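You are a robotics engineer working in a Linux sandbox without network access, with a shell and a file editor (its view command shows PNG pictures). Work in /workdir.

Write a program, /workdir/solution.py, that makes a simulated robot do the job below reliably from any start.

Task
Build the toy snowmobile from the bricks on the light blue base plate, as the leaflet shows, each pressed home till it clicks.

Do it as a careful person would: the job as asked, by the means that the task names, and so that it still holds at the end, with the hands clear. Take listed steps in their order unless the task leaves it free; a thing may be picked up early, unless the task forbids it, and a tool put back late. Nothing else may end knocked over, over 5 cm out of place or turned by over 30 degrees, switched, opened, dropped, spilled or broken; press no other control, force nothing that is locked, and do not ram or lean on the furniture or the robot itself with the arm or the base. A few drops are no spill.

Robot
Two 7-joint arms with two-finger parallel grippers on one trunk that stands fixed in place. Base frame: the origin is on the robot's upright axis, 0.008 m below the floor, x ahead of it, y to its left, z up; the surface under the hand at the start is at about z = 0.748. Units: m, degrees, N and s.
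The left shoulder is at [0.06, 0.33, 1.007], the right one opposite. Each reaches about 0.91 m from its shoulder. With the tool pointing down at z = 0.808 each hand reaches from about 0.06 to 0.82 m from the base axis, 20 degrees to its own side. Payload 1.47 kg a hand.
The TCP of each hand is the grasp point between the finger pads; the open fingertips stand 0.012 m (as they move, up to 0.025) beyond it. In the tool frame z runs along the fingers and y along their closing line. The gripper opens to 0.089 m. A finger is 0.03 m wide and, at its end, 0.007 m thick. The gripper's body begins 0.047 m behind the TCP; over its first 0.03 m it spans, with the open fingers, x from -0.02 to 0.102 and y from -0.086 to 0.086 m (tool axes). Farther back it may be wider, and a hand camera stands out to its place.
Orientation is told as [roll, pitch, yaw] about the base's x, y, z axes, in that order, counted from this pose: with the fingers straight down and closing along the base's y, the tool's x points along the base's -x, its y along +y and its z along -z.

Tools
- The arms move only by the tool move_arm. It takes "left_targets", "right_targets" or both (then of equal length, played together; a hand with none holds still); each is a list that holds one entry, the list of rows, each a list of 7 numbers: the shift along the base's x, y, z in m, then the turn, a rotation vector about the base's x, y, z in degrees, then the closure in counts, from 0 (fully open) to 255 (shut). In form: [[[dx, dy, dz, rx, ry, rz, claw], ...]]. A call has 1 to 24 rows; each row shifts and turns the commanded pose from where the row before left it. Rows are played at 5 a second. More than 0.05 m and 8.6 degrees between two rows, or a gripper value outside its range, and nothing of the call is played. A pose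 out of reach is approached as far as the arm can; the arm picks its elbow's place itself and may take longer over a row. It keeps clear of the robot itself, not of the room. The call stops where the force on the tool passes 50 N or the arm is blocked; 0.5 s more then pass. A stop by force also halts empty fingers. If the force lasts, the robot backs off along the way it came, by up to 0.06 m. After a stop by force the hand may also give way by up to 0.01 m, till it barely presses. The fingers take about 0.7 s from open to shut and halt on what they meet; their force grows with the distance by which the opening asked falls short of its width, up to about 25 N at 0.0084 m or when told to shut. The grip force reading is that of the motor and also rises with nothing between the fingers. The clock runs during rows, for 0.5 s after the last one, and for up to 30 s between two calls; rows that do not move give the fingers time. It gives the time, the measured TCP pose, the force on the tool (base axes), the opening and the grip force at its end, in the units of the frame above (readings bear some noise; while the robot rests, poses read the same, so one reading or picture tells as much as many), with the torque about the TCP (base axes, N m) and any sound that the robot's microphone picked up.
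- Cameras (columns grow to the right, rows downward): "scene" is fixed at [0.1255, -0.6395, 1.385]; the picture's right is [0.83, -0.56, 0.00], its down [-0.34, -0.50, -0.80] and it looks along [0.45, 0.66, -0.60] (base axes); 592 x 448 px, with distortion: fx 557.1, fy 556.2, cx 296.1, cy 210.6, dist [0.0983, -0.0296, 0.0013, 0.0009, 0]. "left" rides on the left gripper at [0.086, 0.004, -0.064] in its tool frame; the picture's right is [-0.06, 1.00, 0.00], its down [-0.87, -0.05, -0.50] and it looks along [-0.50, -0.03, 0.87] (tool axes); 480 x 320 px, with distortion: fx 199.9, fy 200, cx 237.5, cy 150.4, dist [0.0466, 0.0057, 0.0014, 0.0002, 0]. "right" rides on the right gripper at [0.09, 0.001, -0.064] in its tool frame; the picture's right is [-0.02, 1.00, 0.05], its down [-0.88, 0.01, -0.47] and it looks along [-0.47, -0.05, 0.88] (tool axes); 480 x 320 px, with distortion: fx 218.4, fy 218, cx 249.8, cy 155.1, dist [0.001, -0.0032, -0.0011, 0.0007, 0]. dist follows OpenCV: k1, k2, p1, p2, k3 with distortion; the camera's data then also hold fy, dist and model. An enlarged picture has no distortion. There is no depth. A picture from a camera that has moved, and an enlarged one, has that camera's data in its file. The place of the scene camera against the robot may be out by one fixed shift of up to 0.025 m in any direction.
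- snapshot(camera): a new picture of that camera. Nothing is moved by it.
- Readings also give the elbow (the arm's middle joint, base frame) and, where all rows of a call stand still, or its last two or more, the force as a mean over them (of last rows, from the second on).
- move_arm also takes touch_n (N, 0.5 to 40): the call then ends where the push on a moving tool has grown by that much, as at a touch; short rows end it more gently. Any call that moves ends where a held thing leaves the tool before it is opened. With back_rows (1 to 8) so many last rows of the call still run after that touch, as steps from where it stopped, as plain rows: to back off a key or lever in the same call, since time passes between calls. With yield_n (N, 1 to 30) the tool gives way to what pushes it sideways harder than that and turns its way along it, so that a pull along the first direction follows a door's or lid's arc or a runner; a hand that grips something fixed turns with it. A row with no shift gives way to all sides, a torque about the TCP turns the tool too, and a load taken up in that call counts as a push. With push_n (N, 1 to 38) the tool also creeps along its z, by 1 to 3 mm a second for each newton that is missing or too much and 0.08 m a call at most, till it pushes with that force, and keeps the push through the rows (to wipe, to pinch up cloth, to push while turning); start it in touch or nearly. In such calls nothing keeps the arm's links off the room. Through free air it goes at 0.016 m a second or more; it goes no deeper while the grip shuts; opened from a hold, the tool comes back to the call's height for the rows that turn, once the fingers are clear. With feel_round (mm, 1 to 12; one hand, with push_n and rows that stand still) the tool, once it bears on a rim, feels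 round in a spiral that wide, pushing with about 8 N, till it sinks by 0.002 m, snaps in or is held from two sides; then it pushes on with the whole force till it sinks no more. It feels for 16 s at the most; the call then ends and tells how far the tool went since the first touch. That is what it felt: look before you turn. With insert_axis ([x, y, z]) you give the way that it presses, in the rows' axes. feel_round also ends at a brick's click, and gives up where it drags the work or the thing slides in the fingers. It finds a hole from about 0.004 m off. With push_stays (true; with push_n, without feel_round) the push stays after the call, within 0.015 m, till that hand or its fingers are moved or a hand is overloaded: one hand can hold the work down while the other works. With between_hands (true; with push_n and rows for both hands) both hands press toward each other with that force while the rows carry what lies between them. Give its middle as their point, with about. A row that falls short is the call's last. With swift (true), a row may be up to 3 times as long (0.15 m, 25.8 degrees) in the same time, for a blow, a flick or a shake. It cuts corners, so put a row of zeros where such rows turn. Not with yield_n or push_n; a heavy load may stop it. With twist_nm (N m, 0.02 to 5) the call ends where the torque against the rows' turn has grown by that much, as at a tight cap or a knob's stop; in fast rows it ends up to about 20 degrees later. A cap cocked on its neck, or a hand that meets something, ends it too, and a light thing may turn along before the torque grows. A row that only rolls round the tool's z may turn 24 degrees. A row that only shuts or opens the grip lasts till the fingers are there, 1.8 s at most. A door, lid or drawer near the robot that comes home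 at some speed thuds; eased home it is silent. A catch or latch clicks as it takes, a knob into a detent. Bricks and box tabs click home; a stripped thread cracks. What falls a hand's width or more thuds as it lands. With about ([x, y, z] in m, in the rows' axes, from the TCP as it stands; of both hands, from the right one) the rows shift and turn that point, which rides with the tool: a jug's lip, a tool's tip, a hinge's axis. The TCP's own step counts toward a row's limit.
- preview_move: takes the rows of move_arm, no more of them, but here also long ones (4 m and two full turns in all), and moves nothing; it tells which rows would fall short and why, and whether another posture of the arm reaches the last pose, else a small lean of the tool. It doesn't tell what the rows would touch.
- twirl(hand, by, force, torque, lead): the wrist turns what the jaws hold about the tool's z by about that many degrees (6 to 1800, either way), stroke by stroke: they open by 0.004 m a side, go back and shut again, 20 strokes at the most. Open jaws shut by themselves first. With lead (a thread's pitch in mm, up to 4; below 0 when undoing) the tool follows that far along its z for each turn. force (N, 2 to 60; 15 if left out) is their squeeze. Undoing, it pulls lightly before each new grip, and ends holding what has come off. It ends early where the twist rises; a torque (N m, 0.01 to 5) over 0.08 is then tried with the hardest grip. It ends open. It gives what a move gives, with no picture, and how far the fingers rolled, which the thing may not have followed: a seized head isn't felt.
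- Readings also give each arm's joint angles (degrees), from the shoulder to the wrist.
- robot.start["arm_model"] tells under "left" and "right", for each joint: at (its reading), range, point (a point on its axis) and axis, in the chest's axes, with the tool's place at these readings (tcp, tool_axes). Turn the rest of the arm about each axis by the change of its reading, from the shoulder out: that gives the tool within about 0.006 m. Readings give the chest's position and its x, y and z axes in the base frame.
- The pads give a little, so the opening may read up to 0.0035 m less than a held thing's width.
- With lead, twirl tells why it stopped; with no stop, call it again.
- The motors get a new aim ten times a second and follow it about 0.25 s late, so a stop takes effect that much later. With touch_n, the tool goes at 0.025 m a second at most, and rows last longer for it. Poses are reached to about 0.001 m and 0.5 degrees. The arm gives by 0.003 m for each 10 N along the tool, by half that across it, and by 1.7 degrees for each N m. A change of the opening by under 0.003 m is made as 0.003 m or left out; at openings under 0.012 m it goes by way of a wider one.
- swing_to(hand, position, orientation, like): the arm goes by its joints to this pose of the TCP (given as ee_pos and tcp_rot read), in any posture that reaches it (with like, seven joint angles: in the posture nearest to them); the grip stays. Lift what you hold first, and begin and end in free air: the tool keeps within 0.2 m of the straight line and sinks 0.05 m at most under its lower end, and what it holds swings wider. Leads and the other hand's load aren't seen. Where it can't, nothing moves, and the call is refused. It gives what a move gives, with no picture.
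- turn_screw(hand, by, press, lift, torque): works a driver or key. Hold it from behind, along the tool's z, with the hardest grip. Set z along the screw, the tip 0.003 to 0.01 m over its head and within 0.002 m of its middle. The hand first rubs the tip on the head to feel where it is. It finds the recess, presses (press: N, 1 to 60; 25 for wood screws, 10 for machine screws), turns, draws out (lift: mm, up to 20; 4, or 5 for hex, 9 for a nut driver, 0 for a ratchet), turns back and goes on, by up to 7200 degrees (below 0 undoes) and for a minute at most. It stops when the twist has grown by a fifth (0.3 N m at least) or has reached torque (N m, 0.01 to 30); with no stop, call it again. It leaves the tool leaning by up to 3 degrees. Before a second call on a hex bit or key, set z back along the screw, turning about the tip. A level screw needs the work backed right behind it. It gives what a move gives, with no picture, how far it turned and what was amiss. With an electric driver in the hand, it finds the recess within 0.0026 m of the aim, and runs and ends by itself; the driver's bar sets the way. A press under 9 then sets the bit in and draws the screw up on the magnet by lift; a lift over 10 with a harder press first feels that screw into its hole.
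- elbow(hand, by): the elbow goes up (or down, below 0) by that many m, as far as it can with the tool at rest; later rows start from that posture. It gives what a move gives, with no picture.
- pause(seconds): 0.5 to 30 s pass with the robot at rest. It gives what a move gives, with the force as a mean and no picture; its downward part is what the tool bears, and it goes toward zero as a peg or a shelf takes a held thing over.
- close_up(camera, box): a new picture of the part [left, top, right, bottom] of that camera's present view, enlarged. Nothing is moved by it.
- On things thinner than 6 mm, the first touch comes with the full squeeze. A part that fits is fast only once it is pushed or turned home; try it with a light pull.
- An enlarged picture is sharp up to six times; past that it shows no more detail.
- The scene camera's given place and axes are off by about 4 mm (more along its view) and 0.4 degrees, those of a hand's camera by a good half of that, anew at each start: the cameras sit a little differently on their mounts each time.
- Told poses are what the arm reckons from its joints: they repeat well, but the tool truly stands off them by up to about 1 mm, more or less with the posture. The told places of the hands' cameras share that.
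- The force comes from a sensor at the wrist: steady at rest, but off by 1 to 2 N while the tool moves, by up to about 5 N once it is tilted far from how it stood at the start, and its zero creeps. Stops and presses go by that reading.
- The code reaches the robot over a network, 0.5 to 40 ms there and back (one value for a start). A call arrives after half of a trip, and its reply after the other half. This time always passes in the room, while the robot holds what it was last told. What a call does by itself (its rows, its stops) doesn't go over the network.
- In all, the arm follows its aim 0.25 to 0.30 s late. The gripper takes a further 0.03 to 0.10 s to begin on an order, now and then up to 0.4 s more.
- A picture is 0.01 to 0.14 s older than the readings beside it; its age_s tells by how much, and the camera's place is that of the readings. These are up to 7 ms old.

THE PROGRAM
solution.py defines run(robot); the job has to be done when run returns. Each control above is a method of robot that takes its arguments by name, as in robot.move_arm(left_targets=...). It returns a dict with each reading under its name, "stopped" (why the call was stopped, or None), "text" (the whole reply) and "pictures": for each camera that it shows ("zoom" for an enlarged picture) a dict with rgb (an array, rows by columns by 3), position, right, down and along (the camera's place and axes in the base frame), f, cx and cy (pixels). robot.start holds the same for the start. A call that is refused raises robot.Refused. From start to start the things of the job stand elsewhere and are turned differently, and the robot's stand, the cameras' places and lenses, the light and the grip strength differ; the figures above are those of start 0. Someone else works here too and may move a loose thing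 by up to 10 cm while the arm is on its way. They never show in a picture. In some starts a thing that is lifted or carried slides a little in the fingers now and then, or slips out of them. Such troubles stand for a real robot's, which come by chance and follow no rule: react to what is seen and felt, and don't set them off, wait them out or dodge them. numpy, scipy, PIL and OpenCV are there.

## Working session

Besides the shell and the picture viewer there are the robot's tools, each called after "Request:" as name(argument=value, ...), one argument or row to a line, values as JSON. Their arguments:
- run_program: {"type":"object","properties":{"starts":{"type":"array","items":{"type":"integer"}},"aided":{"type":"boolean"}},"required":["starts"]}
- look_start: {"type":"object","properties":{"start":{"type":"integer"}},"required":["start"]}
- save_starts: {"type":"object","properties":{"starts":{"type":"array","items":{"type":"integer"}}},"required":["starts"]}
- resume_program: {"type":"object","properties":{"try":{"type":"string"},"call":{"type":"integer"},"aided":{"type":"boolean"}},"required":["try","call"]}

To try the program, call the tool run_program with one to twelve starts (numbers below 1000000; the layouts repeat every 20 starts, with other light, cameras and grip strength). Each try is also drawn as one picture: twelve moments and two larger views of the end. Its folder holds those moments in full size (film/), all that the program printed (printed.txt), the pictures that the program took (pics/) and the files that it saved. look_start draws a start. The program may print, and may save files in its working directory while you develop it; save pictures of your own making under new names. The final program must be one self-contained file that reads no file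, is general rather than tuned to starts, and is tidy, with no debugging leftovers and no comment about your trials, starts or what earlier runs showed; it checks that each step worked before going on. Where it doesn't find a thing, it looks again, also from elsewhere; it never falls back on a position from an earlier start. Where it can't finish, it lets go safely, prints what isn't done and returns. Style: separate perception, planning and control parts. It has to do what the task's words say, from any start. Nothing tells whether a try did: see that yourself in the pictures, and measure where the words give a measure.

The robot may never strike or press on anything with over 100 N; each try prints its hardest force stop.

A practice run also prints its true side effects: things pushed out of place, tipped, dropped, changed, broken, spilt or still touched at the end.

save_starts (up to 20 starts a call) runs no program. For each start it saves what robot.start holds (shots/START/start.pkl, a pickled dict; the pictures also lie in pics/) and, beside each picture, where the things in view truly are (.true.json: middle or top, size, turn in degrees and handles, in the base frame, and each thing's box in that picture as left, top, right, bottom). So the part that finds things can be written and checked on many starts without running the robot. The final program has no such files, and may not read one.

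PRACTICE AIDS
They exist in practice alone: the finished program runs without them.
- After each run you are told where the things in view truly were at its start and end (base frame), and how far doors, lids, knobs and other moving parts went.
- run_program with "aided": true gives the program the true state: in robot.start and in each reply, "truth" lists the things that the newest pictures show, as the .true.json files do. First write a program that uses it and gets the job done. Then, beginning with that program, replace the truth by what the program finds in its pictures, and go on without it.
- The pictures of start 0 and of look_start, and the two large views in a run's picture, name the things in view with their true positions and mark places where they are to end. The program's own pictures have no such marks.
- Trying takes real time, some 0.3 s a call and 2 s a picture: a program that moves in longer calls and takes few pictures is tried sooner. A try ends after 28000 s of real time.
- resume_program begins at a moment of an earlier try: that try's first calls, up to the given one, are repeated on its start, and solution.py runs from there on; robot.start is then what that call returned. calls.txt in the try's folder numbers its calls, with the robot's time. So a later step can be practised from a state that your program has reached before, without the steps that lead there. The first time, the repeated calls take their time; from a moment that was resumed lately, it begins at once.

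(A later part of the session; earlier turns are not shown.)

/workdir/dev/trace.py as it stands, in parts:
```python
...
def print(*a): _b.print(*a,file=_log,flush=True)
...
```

Request:
run_program(
  starts=[52,53,54,55,56,57,58,59,60,45],
)

```text
start 52: the program ran to its end; ended at 660 s after 434 calls; force stops 0; side effects: none; picture: runs/038_start52/film.png
truly, at the start (base frame, m): light blue base plate middle [0.523, -0.142, 0.754], turned -18.0 degrees; black one-by-four building plate middle [0.598, 0.194, 0.754], turned -103.0 degrees; black one-by-four building plate middle [0.401, 0.153, 0.754], turned 113.0 degrees; grey two-by-four building plate middle [0.459, 0.164, 0.754], turned -113.0 degrees; black two-by-four brick middle [0.691, -0.203, 0.76], turned -33.0 degrees; grey two-by-four brick middle [0.676, 0.017, 0.76], turned 91.0 degrees; red two-by-six building plate middle [0.489, -0.266, 0.754], turned 73.0 degrees; red two-by-two building plate middle [0.494, -0.364, 0.754], turned 110.0 degrees; black two-by-three brick middle [0.584, -0.421, 0.76], turned -71.0 degrees; red two-by-two brick middle [0.511, -0.015, 0.76], turned 67.0 degrees; red two-by-three sloped brick middle [0.705, 0.181, 0.76], turned -110.0 degrees; white two-by-two sloped brick middle [0.302, -0.371, 0.76], turned 83.0 degrees; green two-by-two brick middle [0.538, 0.206, 0.76], turned 108.0 degrees; yellow two-by-two brick middle [0.451, 0.052, 0.76], turned -107.0 degrees
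truly, at the end (base frame, m): light blue base plate middle [0.438, -0.122, 0.754], turned -16.0 degrees; black one-by-four building plate middle [0.385, -0.132, 0.76], turned 164.0 degrees; black one-by-four building plate middle [0.398, -0.086, 0.76], turned 164.0 degrees; grey two-by-four building plate middle [0.468, -0.131, 0.76], turned 164.0 degrees; black two-by-four brick middle [0.468, -0.131, 0.773], turned -16.0 degrees; grey two-by-four brick middle [0.407, -0.113, 0.773], turned 74.0 degrees; red two-by-six building plate middle [0.422, -0.118, 0.786], turned 164.0 degrees; black two-by-three brick middle [0.476, -0.133, 0.799], turned -16.0 degrees; red two-by-two brick middle [0.437, -0.122, 0.799], turned 74.0 degrees; red two-by-three sloped brick middle [0.399, -0.111, 0.799], turned 164.0 degrees; white two-by-two sloped brick middle [0.422, -0.118, 0.818], turned 164.0 degrees; green two-by-two brick middle [0.468, -0.131, 0.818], turned 74.0 degrees; yellow two-by-two brick middle [0.468, -0.131, 0.837], turned -106.0 degrees; white peg tub middle [0.37, -0.583, 0.767], turned -70.0 degrees; yellow peg middle [0.461, -0.7, 0.756], turned -61.0 degrees; purple peg middle [0.531, -0.646, 0.756], turned -60.0 degrees
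Step 2: the base plate is not where it was.
Of 13 bricks, 13 are on, and 13 were heard to click home.

start 53: the program ran to its end; ended at 714 s after 461 calls; force stops 0; side effects: none; picture: runs/038_start53/film.png
truly, at the start (base frame, m): light blue base plate middle [0.602, -0.198, 0.754], turned -38.0 degrees; black one-by-four building plate middle [0.692, 0.214, 0.754], turned 99.0 degrees; black one-by-four building plate middle [0.421, 0.129, 0.754], turned -131.0 degrees; grey two-by-four building plate middle [0.398, -0.112, 0.754], turned -69.0 degrees; black two-by-four brick middle [0.449, -0.333, 0.76], turned 50.0 degrees; grey two-by-four brick middle [0.481, 0.14, 0.76], turned 93.0 degrees; red two-by-six building plate middle [0.374, 0.246, 0.754], turned 95.0 degrees; red two-by-two building plate middle [0.33, -0.132, 0.754], turned 119.0 degrees; black two-by-three brick middle [0.584, 0.101, 0.76], turned 118.0 degrees; red two-by-two brick middle [0.36, 0.066, 0.76], turned 80.0 degrees; red two-by-three sloped brick middle [0.561, 0.228, 0.76], turned -173.0 degrees; white two-by-two sloped brick middle [0.467, -0.086, 0.76], turned 112.0 degrees; green two-by-two brick middle [0.638, 0.071, 0.76], turned 83.0 degrees; yellow two-by-two brick middle [0.338, -0.263, 0.76], turned -85.0 degrees
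truly, at the end (base frame, m): light blue base plate middle [0.59, -0.201, 0.754], turned -37.0 degrees; black one-by-four building plate middle [0.538, -0.191, 0.76], turned 143.0 degrees; black one-by-four building plate middle [0.566, -0.153, 0.76], turned 143.0 degrees; grey two-by-four building plate middle [0.616, -0.22, 0.76], turned -37.0 degrees; black two-by-four brick middle [0.616, -0.22, 0.773], turned 143.0 degrees; grey two-by-four brick middle [0.565, -0.182, 0.773], turned 53.0 degrees; red two-by-six building plate middle [0.578, -0.191, 0.786], turned -37.0 degrees; red two-by-two building plate middle [0.629, -0.23, 0.786], turned 53.0 degrees; black two-by-three brick middle [0.622, -0.225, 0.799], turned 143.0 degrees; red two-by-two brick middle [0.59, -0.201, 0.799], turned 53.0 degrees; red two-by-three sloped brick middle [0.558, -0.177, 0.799], turned 143.0 degrees; white two-by-two sloped brick middle [0.577, -0.191, 0.818], turned 143.0 degrees; green two-by-two brick middle [0.616, -0.22, 0.818], turned 53.0 degrees; yellow two-by-two brick middle [0.616, -0.22, 0.837], turned -127.0 degrees; yellow peg middle [0.461, -0.566, 0.756], turned -107.0 degrees; white peg tub middle [0.36, -0.68, 0.769], turned -60.0 degrees
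Step 2: the black 1x4 plate is not where it was.
Of 13 bricks, 13 are on, and 13 were heard to click home.

start 54: the program ran to its end; ended at 687 s after 447 calls; force stops 0; side effects: none; picture: runs/038_start54/film.png
truly, at the start (base frame, m): light blue base plate middle [0.559, 0.062, 0.742], turned 33.0 degrees; black one-by-four building plate middle [0.465, 0.37, 0.742], turned 73.0 degrees; black one-by-four building plate middle [0.556, 0.191, 0.742], turned -56.0 degrees; grey two-by-four building plate middle [0.732, 0.406, 0.742], turned -75.0 degrees; black two-by-four brick middle [0.764, 0.143, 0.748], turned -179.0 degrees; grey two-by-four brick middle [0.757, 0.072, 0.748], turned 6.0 degrees; red two-by-six building plate middle [0.641, -0.174, 0.742], turned 116.0 degrees; red two-by-two building plate middle [0.513, -0.153, 0.742], turned 53.0 degrees; black two-by-three brick middle [0.729, 0.282, 0.748], turned 102.0 degrees; red two-by-two brick middle [0.634, 0.208, 0.748], turned 75.0 degrees; red two-by-three sloped brick middle [0.738, -0.166, 0.748], turned -135.0 degrees; white two-by-two sloped brick middle [0.636, -0.274, 0.748], turned 95.0 degrees; green two-by-two brick middle [0.477, 0.212, 0.748], turned 113.0 degrees; yellow two-by-two brick middle [0.681, 0.157, 0.748], turned -45.0 degrees
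truly, at the end (base frame, m): light blue base plate middle [0.542, 0.061, 0.742], turned 30.0 degrees; black one-by-four building plate middle [0.572, 0.106, 0.748], turned 30.0 degrees; black one-by-four building plate middle [0.596, 0.065, 0.748], turned -150.0 degrees; grey two-by-four building plate middle [0.515, 0.045, 0.748], turned -150.0 degrees; black two-by-four brick middle [0.515, 0.045, 0.761], turned -150.0 degrees; grey two-by-four brick middle [0.57, 0.077, 0.761], turned -60.0 degrees; red two-by-six building plate middle [0.556, 0.069, 0.774], turned -150.0 degrees; red two-by-two building plate middle [0.501, 0.037, 0.774], turned 30.0 degrees; black two-by-three brick middle [0.508, 0.041, 0.787], turned 30.0 degrees; red two-by-two brick middle [0.542, 0.061, 0.787], turned 30.0 degrees; red two-by-three sloped brick middle [0.577, 0.081, 0.787], turned 30.0 degrees; white two-by-two sloped brick middle [0.556, 0.069, 0.806], turned 30.0 degrees; green two-by-two brick middle [0.515, 0.045, 0.806], turned 120.0 degrees; yellow two-by-two brick middle [0.514, 0.045, 0.825], turned -60.0 degrees; white peg tub middle [0.566, -0.568, 0.756], turned -57.0 degrees
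Of 13 bricks, 13 are on, and 13 were heard to click home.

start 55: the program ran to its end; ended at 693 s after 442 calls; force stops 0; side effects: none; picture: runs/038_start55/film.png
truly, at the start (base frame, m): light blue base plate middle [0.563, -0.08, 0.754], turned 176.0 degrees; black one-by-four building plate middle [0.412, 0.14, 0.754], turned 116.0 degrees; black one-by-four building plate middle [0.555, 0.28, 0.754], turned 61.0 degrees; grey two-by-four building plate middle [0.491, 0.349, 0.754], turned 68.0 degrees; black two-by-four brick middle [0.615, -0.305, 0.76], turned 86.0 degrees; grey two-by-four brick middle [0.571, 0.133, 0.76], turned 101.0 degrees; red two-by-six building plate middle [0.688, -0.17, 0.754], turned 95.0 degrees; red two-by-two building plate middle [0.471, -0.277, 0.754], turned 134.0 degrees; black two-by-three brick middle [0.45, -0.015, 0.76], turned 81.0 degrees; red two-by-two brick middle [0.413, -0.191, 0.76], turned 71.0 degrees; red two-by-three sloped brick middle [0.496, 0.089, 0.76], turned 81.0 degrees; white two-by-two sloped brick middle [0.497, 0.16, 0.76], turned 59.0 degrees; green two-by-two brick middle [0.711, 0.027, 0.76], turned 55.0 degrees; yellow two-by-two brick middle [0.416, 0.356, 0.76], turned -106.0 degrees
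truly, at the end (base frame, m): light blue base plate middle [0.554, -0.073, 0.754], turned 174.0 degrees; black one-by-four building plate middle [0.508, -0.044, 0.76], turned 174.0 degrees; black one-by-four building plate middle [0.504, -0.092, 0.76], turned -6.0 degrees; grey two-by-four building plate middle [0.585, -0.076, 0.76], turned -6.0 degrees; black two-by-four brick middle [0.585, -0.076, 0.773], turned 174.0 degrees; grey two-by-four brick middle [0.522, -0.07, 0.773], turned 84.0 degrees; red two-by-six building plate middle [0.538, -0.071, 0.786], turned 174.0 degrees; red two-by-two building plate middle [0.601, -0.078, 0.786], turned 174.0 degrees; black two-by-three brick middle [0.593, -0.077, 0.799], turned -6.0 degrees; red two-by-two brick middle [0.554, -0.073, 0.799], turned 84.0 degrees; red two-by-three sloped brick middle [0.514, -0.069, 0.799], turned 174.0 degrees; white two-by-two sloped brick middle [0.538, -0.071, 0.818], turned 174.0 degrees; green two-by-two brick middle [0.585, -0.076, 0.818], turned 84.0 degrees; yellow two-by-two brick middle [0.585, -0.076, 0.837], turned 174.0 degrees; white peg tub middle [0.443, -0.598, 0.768], turned -117.0 degrees
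Of 13 bricks, 13 are on, and 13 were heard to click home.

start 56: the program ran to its end; ended at 699 s after 457 calls; force stops 0; side effects: none; picture: runs/038_start56/film.png
truly, at the start (base frame, m): light blue base plate middle [0.687, -0.174, 0.748], turned -151.0 degrees; black one-by-four building plate middle [0.669, 0.186, 0.748], turned 126.0 degrees; black one-by-four building plate middle [0.691, 0.104, 0.748], turned 91.0 degrees; grey two-by-four building plate middle [0.59, 0.032, 0.748], turned 42.0 degrees; black two-by-four brick middle [0.778, -0.042, 0.754], turned -85.0 degrees; grey two-by-four brick middle [0.467, -0.435, 0.754], turned 62.0 degrees; red two-by-six building plate middle [0.519, -0.275, 0.748], turned 55.0 degrees; red two-by-two building plate middle [0.65, -0.323, 0.748], turned 55.0 degrees; black two-by-three brick middle [0.495, 0.067, 0.754], turned 118.0 degrees; red two-by-two brick middle [0.654, -0.033, 0.754], turned 114.0 degrees; red two-by-three sloped brick middle [0.756, 0.079, 0.754], turned 88.0 degrees; white two-by-two sloped brick middle [0.498, -0.079, 0.754], turned 82.0 degrees; green two-by-two brick middle [0.557, -0.068, 0.754], turned 93.0 degrees; yellow two-by-two brick middle [0.64, -0.392, 0.754], turned -84.0 degrees
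truly, at the end (base frame, m): light blue base plate middle [0.676, -0.177, 0.748], turned -149.0 degrees; black one-by-four building plate middle [0.704, -0.132, 0.754], turned 31.0 degrees; black one-by-four building plate middle [0.729, -0.173, 0.754], turned 31.0 degrees; grey two-by-four building plate middle [0.649, -0.194, 0.754], turned 31.0 degrees; black two-by-four brick middle [0.649, -0.194, 0.767], turned -149.0 degrees; grey two-by-four brick middle [0.703, -0.161, 0.767], turned 122.0 degrees; red two-by-six building plate middle [0.69, -0.169, 0.78], turned 32.0 degrees; red two-by-two building plate middle [0.635, -0.202, 0.78], turned 32.0 degrees; black two-by-three brick middle [0.642, -0.198, 0.793], turned 31.0 degrees; red two-by-two brick middle [0.676, -0.177, 0.793], turned 122.0 degrees; red two-by-three sloped brick middle [0.71, -0.156, 0.793], turned 32.0 degrees; white two-by-two sloped brick middle [0.69, -0.169, 0.812], turned 32.0 degrees; green two-by-two brick middle [0.649, -0.194, 0.812], turned 121.0 degrees; yellow two-by-two brick middle [0.649, -0.194, 0.831], turned -58.0 degrees
Of 13 bricks, 13 are on, and 13 were heard to click home.

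start 57: the program ran to its end; ended at 696 s after 439 calls; force stops 0; side effects: none; picture: runs/038_start57/film.png
truly, at the start (base frame, m): light blue base plate middle [0.585, -0.083, 0.749], turned 174.0 degrees; black one-by-four building plate middle [0.425, 0.257, 0.749], turned 119.0 degrees; black one-by-four building plate middle [0.483, 0.248, 0.749], turned -84.0 degrees; grey two-by-four building plate middle [0.719, 0.266, 0.749], turned -127.0 degrees; black two-by-four brick middle [0.631, 0.2, 0.756], turned -100.0 degrees; grey two-by-four brick middle [0.557, -0.36, 0.756], turned -79.0 degrees; red two-by-six building plate middle [0.531, -0.246, 0.749], turned 99.0 degrees; red two-by-two building plate middle [0.616, -0.196, 0.749], turned 69.0 degrees; black two-by-three brick middle [0.452, -0.227, 0.756], turned 73.0 degrees; red two-by-two brick middle [0.568, 0.276, 0.756], turned 115.0 degrees; red two-by-three sloped brick middle [0.399, -0.351, 0.756], turned -1.0 degrees; white two-by-two sloped brick middle [0.525, 0.111, 0.756], turned 51.0 degrees; green two-by-two brick middle [0.402, 0.042, 0.756], turned 65.0 degrees; yellow two-by-two brick middle [0.573, 0.035, 0.756], turned -121.0 degrees; leaflet middle [0.813, -0.123, 0.877], turned -103.0 degrees
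truly, at the end (base frame, m): light blue base plate middle [0.57, -0.087, 0.749], turned 172.0 degrees; black one-by-four building plate middle [0.519, -0.104, 0.756], turned 172.0 degrees; black one-by-four building plate middle [0.526, -0.056, 0.756], turned 172.0 degrees; grey two-by-four building plate middle [0.601, -0.091, 0.756], turned 172.0 degrees; black two-by-four brick middle [0.601, -0.091, 0.768], turned 172.0 degrees; grey two-by-four brick middle [0.538, -0.082, 0.768], turned -98.0 degrees; red two-by-six building plate middle [0.554, -0.084, 0.781], turned 172.0 degrees; red two-by-two building plate middle [0.617, -0.093, 0.781], turned 82.0 degrees; black two-by-three brick middle [0.609, -0.092, 0.794], turned -8.0 degrees; red two-by-two brick middle [0.57, -0.087, 0.794], turned 82.0 degrees; red two-by-three sloped brick middle [0.53, -0.081, 0.794], turned 172.0 degrees; white two-by-two sloped brick middle [0.554, -0.084, 0.813], turned 172.0 degrees; green two-by-two brick middle [0.601, -0.091, 0.813], turned 82.0 degrees; yellow two-by-two brick middle [0.601, -0.091, 0.833], turned -98.0 degrees; white peg tub middle [0.433, -0.658, 0.763], turned -84.0 degrees; yellow peg middle [0.589, -0.617, 0.751], turned -120.0 degrees
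Of 13 bricks, 13 are on, and 13 were heard to click home.

start 58: the program ran to its end; ended at 812 s after 487 calls; force stops 0; side effects: none; picture: runs/038_start58/film.png
truly, at the start (base frame, m): light blue base plate middle [0.686, 0.043, 0.746], turned -3.0 degrees; black one-by-four building plate middle [0.456, 0.237, 0.746], turned 132.0 degrees; black one-by-four building plate middle [0.659, 0.358, 0.746], turned -83.0 degrees; grey two-by-four building plate middle [0.499, -0.091, 0.746], turned 82.0 degrees; black two-by-four brick middle [0.491, 0.068, 0.752], turned -32.0 degrees; grey two-by-four brick middle [0.745, 0.293, 0.752], turned 103.0 degrees; red two-by-six building plate middle [0.517, 0.221, 0.746], turned -79.0 degrees; red two-by-two building plate middle [0.513, -0.21, 0.746], turned 99.0 degrees; black two-by-three brick middle [0.767, 0.373, 0.752], turned -66.0 degrees; red two-by-two brick middle [0.49, -0.296, 0.752], turned 84.0 degrees; red two-by-three sloped brick middle [0.671, -0.261, 0.752], turned 58.0 degrees; white two-by-two sloped brick middle [0.817, 0.206, 0.752], turned 52.0 degrees; green two-by-two brick middle [0.603, 0.386, 0.752], turned 108.0 degrees; yellow two-by-two brick middle [0.589, 0.244, 0.752], turned -104.0 degrees
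truly, at the end (base frame, m): light blue base plate middle [0.645, 0.06, 0.746], turned 0.0 degrees; black one-by-four building plate middle [0.597, 0.084, 0.752], turned -180.0 degrees; black one-by-four building plate middle [0.597, 0.036, 0.752], turned -180.0 degrees; grey two-by-four building plate middle [0.677, 0.06, 0.752], turned -180.0 degrees; black two-by-four brick middle [0.677, 0.06, 0.765], turned 0.0 degrees; grey two-by-four brick middle [0.613, 0.06, 0.765], turned 90.0 degrees; red two-by-six building plate middle [0.629, 0.06, 0.778], turned -180.0 degrees; red two-by-two building plate middle [0.693, 0.06, 0.778], turned 90.0 degrees; black two-by-three brick middle [0.685, 0.06, 0.791], turned 180.0 degrees; red two-by-two brick middle [0.645, 0.06, 0.791], turned 90.0 degrees; red two-by-three sloped brick middle [0.605, 0.06, 0.791], turned 180.0 degrees; white two-by-two sloped brick middle [0.629, 0.06, 0.81], turned 180.0 degrees; green two-by-two brick middle [0.677, 0.06, 0.81], turned 90.0 degrees; yellow two-by-two brick middle [0.677, 0.06, 0.829], turned -90.0 degrees
Of 13 bricks, 13 are on, and 13 were heard to click home.

start 59: the program ran to its end; ended at 775 s after 489 calls; force stops 0; side effects: none; picture: runs/038_start59/film.png
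truly, at the start (base frame, m): light blue base plate middle [0.568, -0.039, 0.739], turned 76.0 degrees; black one-by-four building plate middle [0.531, 0.289, 0.739], turned 91.0 degrees; black one-by-four building plate middle [0.402, 0.24, 0.739], turned -109.0 degrees; grey two-by-four building plate middle [0.623, 0.312, 0.739], turned -86.0 degrees; black two-by-four brick middle [0.488, 0.166, 0.746], turned 62.0 degrees; grey two-by-four brick middle [0.553, -0.271, 0.746], turned 51.0 degrees; red two-by-six building plate middle [0.461, -0.133, 0.739], turned 83.0 degrees; red two-by-two building plate middle [0.31, -0.168, 0.739], turned 119.0 degrees; black two-by-three brick middle [0.446, 0.055, 0.746], turned 79.0 degrees; red two-by-two brick middle [0.638, 0.223, 0.746], turned 127.0 degrees; red two-by-three sloped brick middle [0.552, -0.187, 0.746], turned -88.0 degrees; white two-by-two sloped brick middle [0.365, -0.338, 0.746], turned 76.0 degrees; green two-by-two brick middle [0.34, 0.092, 0.746], turned 88.0 degrees; yellow two-by-two brick middle [0.63, 0.154, 0.746], turned -74.0 degrees; leaflet middle [0.83, -0.125, 0.867], turned -99.0 degrees
truly, at the end (base frame, m): light blue base plate middle [0.592, 0.011, 0.739], turned 73.0 degrees; black one-by-four building plate middle [0.629, 0.051, 0.746], turned 73.0 degrees; black one-by-four building plate middle [0.583, 0.064, 0.746], turned -107.0 degrees; grey two-by-four building plate middle [0.583, -0.019, 0.746], turned -107.0 degrees; black two-by-four brick middle [0.583, -0.019, 0.759], turned 73.0 degrees; grey two-by-four brick middle [0.601, 0.042, 0.759], turned 163.0 degrees; red two-by-six building plate middle [0.597, 0.027, 0.771], turned 73.0 degrees; red two-by-two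 building plate middle [0.579, -0.035, 0.771], turned 73.0 degrees; black two-by-three brick middle [0.581, -0.027, 0.784], turned 73.0 degrees; red two-by-two brick middle [0.592, 0.011, 0.784], turned 73.0 degrees; red two-by-three sloped brick middle [0.604, 0.05, 0.784], turned 73.0 degrees; white two-by-two sloped brick middle [0.597, 0.027, 0.804], turned 74.0 degrees; green two-by-two brick middle [0.583, -0.019, 0.803], turned 73.0 degrees; yellow two-by-two brick middle [0.583, -0.019, 0.823], turned -107.0 degrees; yellow peg middle [0.456, -0.55, 0.742], turned -61.0 degrees; white peg tub middle [0.325, -0.643, 0.753], turned -71.0 degrees
Step 2: the base plate is not where it was.
Step 7: the white 2x2 slope is not where it was.
Of 13 bricks, 13 are on, and 13 were heard to click home.

start 60: the program ran to its end; ended at 690 s after 436 calls; force stops 1, the hardest at 50 N; side effects: none; picture: runs/038_start60/film.png
truly, at the start (base frame, m): light blue base plate middle [0.51, -0.061, 0.753], turned 173.0 degrees; black one-by-four building plate middle [0.419, 0.22, 0.753], turned 109.0 degrees; black one-by-four building plate middle [0.529, -0.244, 0.753], turned 109.0 degrees; grey two-by-four building plate middle [0.454, 0.316, 0.753], turned 106.0 degrees; black two-by-four brick middle [0.587, -0.258, 0.759], turned 84.0 degrees; grey two-by-four brick middle [0.663, -0.294, 0.759], turned -34.0 degrees; red two-by-six building plate middle [0.652, 0.303, 0.753], turned 104.0 degrees; red two-by-two building plate middle [0.413, -0.243, 0.753], turned 55.0 degrees; black two-by-three brick middle [0.42, -0.308, 0.759], turned 162.0 degrees; red two-by-two brick middle [0.647, -0.002, 0.759], turned 92.0 degrees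; red two-by-three sloped brick middle [0.572, 0.243, 0.759], turned 163.0 degrees; white two-by-two sloped brick middle [0.644, 0.135, 0.759], turned 100.0 degrees; green two-by-two brick middle [0.519, 0.037, 0.759], turned 118.0 degrees; yellow two-by-two brick middle [0.52, 0.104, 0.759], turned -88.0 degrees
truly, at the end (base frame, m): light blue base plate middle [0.502, -0.064, 0.753], turned 172.0 degrees; black one-by-four building plate middle [0.451, -0.081, 0.759], turned -8.0 degrees; black one-by-four building plate middle [0.458, -0.034, 0.759], turned 172.0 degrees; grey two-by-four building plate middle [0.534, -0.068, 0.759], turned -8.0 degrees; black two-by-four brick middle [0.534, -0.068, 0.772], turned 172.0 degrees; grey two-by-four brick middle [0.47, -0.06, 0.772], turned 82.0 degrees; red two-by-six building plate middle [0.486, -0.062, 0.785], turned -8.0 degrees; red two-by-two building plate middle [0.55, -0.07, 0.785], turned 82.0 degrees; black two-by-three brick middle [0.542, -0.069, 0.798], turned 172.0 degrees; red two-by-two brick middle [0.502, -0.064, 0.798], turned 82.0 degrees; red two-by-three sloped brick middle [0.462, -0.059, 0.798], turned 172.0 degrees; white two-by-two sloped brick middle [0.486, -0.062, 0.817], turned 172.0 degrees; green two-by-two brick middle [0.534, -0.068, 0.817], turned 82.0 degrees; yellow two-by-two brick middle [0.534, -0.068, 0.836], turned -98.0 degrees; white peg tub middle [0.403, -0.578, 0.766], turned -117.0 degrees
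Of 13 bricks, 13 are on, and 13 were heard to click home.

start 45: the program ran to its end; ended at 707 s after 483 calls; force stops 0; side effects: none; picture: runs/038_start45/film.png
truly, at the start (base frame, m): light blue base plate middle [0.424, -0.075, 0.749], turned -129.0 degrees; black one-by-four building plate middle [0.446, 0.235, 0.749], turned -97.0 degrees; black one-by-four building plate middle [0.3, 0.144, 0.749], turned -80.0 degrees; grey two-by-four building plate middle [0.37, 0.132, 0.749], turned 109.0 degrees; black two-by-four brick middle [0.563, -0.371, 0.755], turned 96.0 degrees; grey two-by-four brick middle [0.614, 0.102, 0.755], turned 102.0 degrees; red two-by-six building plate middle [0.494, -0.21, 0.749], turned 84.0 degrees; red two-by-two building plate middle [0.34, -0.253, 0.749], turned 106.0 degrees; black two-by-three brick middle [0.347, 0.058, 0.755], turned -159.0 degrees; red two-by-two brick middle [0.497, -0.349, 0.755], turned 94.0 degrees; red two-by-three sloped brick middle [0.442, 0.078, 0.755], turned 73.0 degrees; white two-by-two sloped brick middle [0.7, 0.117, 0.755], turned 69.0 degrees; green two-by-two brick middle [0.504, 0.145, 0.755], turned 97.0 degrees; yellow two-by-two brick middle [0.616, -0.068, 0.755], turned -66.0 degrees; leaflet middle [0.801, -0.163, 0.876], turned -95.0 degrees
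truly, at the end (base frame, m): light blue base plate middle [0.414, -0.072, 0.749], turned -129.0 degrees; black one-by-four building plate middle [0.426, -0.02, 0.755], turned -129.0 degrees; black one-by-four building plate middle [0.463, -0.05, 0.755], turned -129.0 degrees; grey two-by-four building plate middle [0.394, -0.097, 0.755], turned 51.0 degrees; black two-by-four brick middle [0.394, -0.097, 0.768], turned 51.0 degrees; grey two-by-four brick middle [0.434, -0.047, 0.768], turned 141.0 degrees; red two-by-six building plate middle [0.424, -0.06, 0.781], turned 51.0 degrees; red two-by-two building plate middle [0.383, -0.109, 0.781], turned 141.0 degrees; black two-by-three brick middle [0.388, -0.103, 0.793], turned -129.0 degrees; red two-by-two brick middle [0.414, -0.072, 0.793], turned 141.0 degrees; red two-by-three sloped brick middle [0.439, -0.041, 0.793], turned 51.0 degrees; white two-by-two sloped brick middle [0.424, -0.06, 0.813], turned 51.0 degrees; green two-by-two brick middle [0.394, -0.097, 0.813], turned 51.0 degrees; yellow two-by-two brick middle [0.393, -0.097, 0.832], turned -39.0 degrees; white peg tub middle [0.395, -0.614, 0.763], turned -89.0 degrees
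Of 13 bricks, 13 are on, and 13 were heard to click home.
```

```bash
cd /workdir && ls runs/038_start52/film runs/038_start52 | tr '\n' ' '; python3 - <<'E'
import cv2,glob,numpy as np
ims=[]
for d in sorted(glob.glob('/workdir/runs/038_*')):
    f=sorted(glob.glob(d+'/pics/*.png'))[-2]
    im=cv2.resize(cv2.imread(f),(360,240)); cv2.putText(im,d[-2:],(5,25),0,0.9,(255,255,255),2); ims.append(im)
cv2.imwrite('/tmp/a.png',np.vstack([np.hstack(ims[:5]),np.hstack(ims[5:])]))
print(cv2.imread('/workdir/runs/038_start52/film.png').shape)
E
```

```text
runs/038_start52: calls.txt film film.png pics printed.txt solution.py  runs/038_start52/film: 00_0s.png 01_26s.png 02_65s.png 03_95s.png 04_124s.png 05_161s.png 06_215s.png 07_267s.png 08_331s.png 09_415s.png 10_543s.png 11_660s.png (1000, 1280, 3)
```

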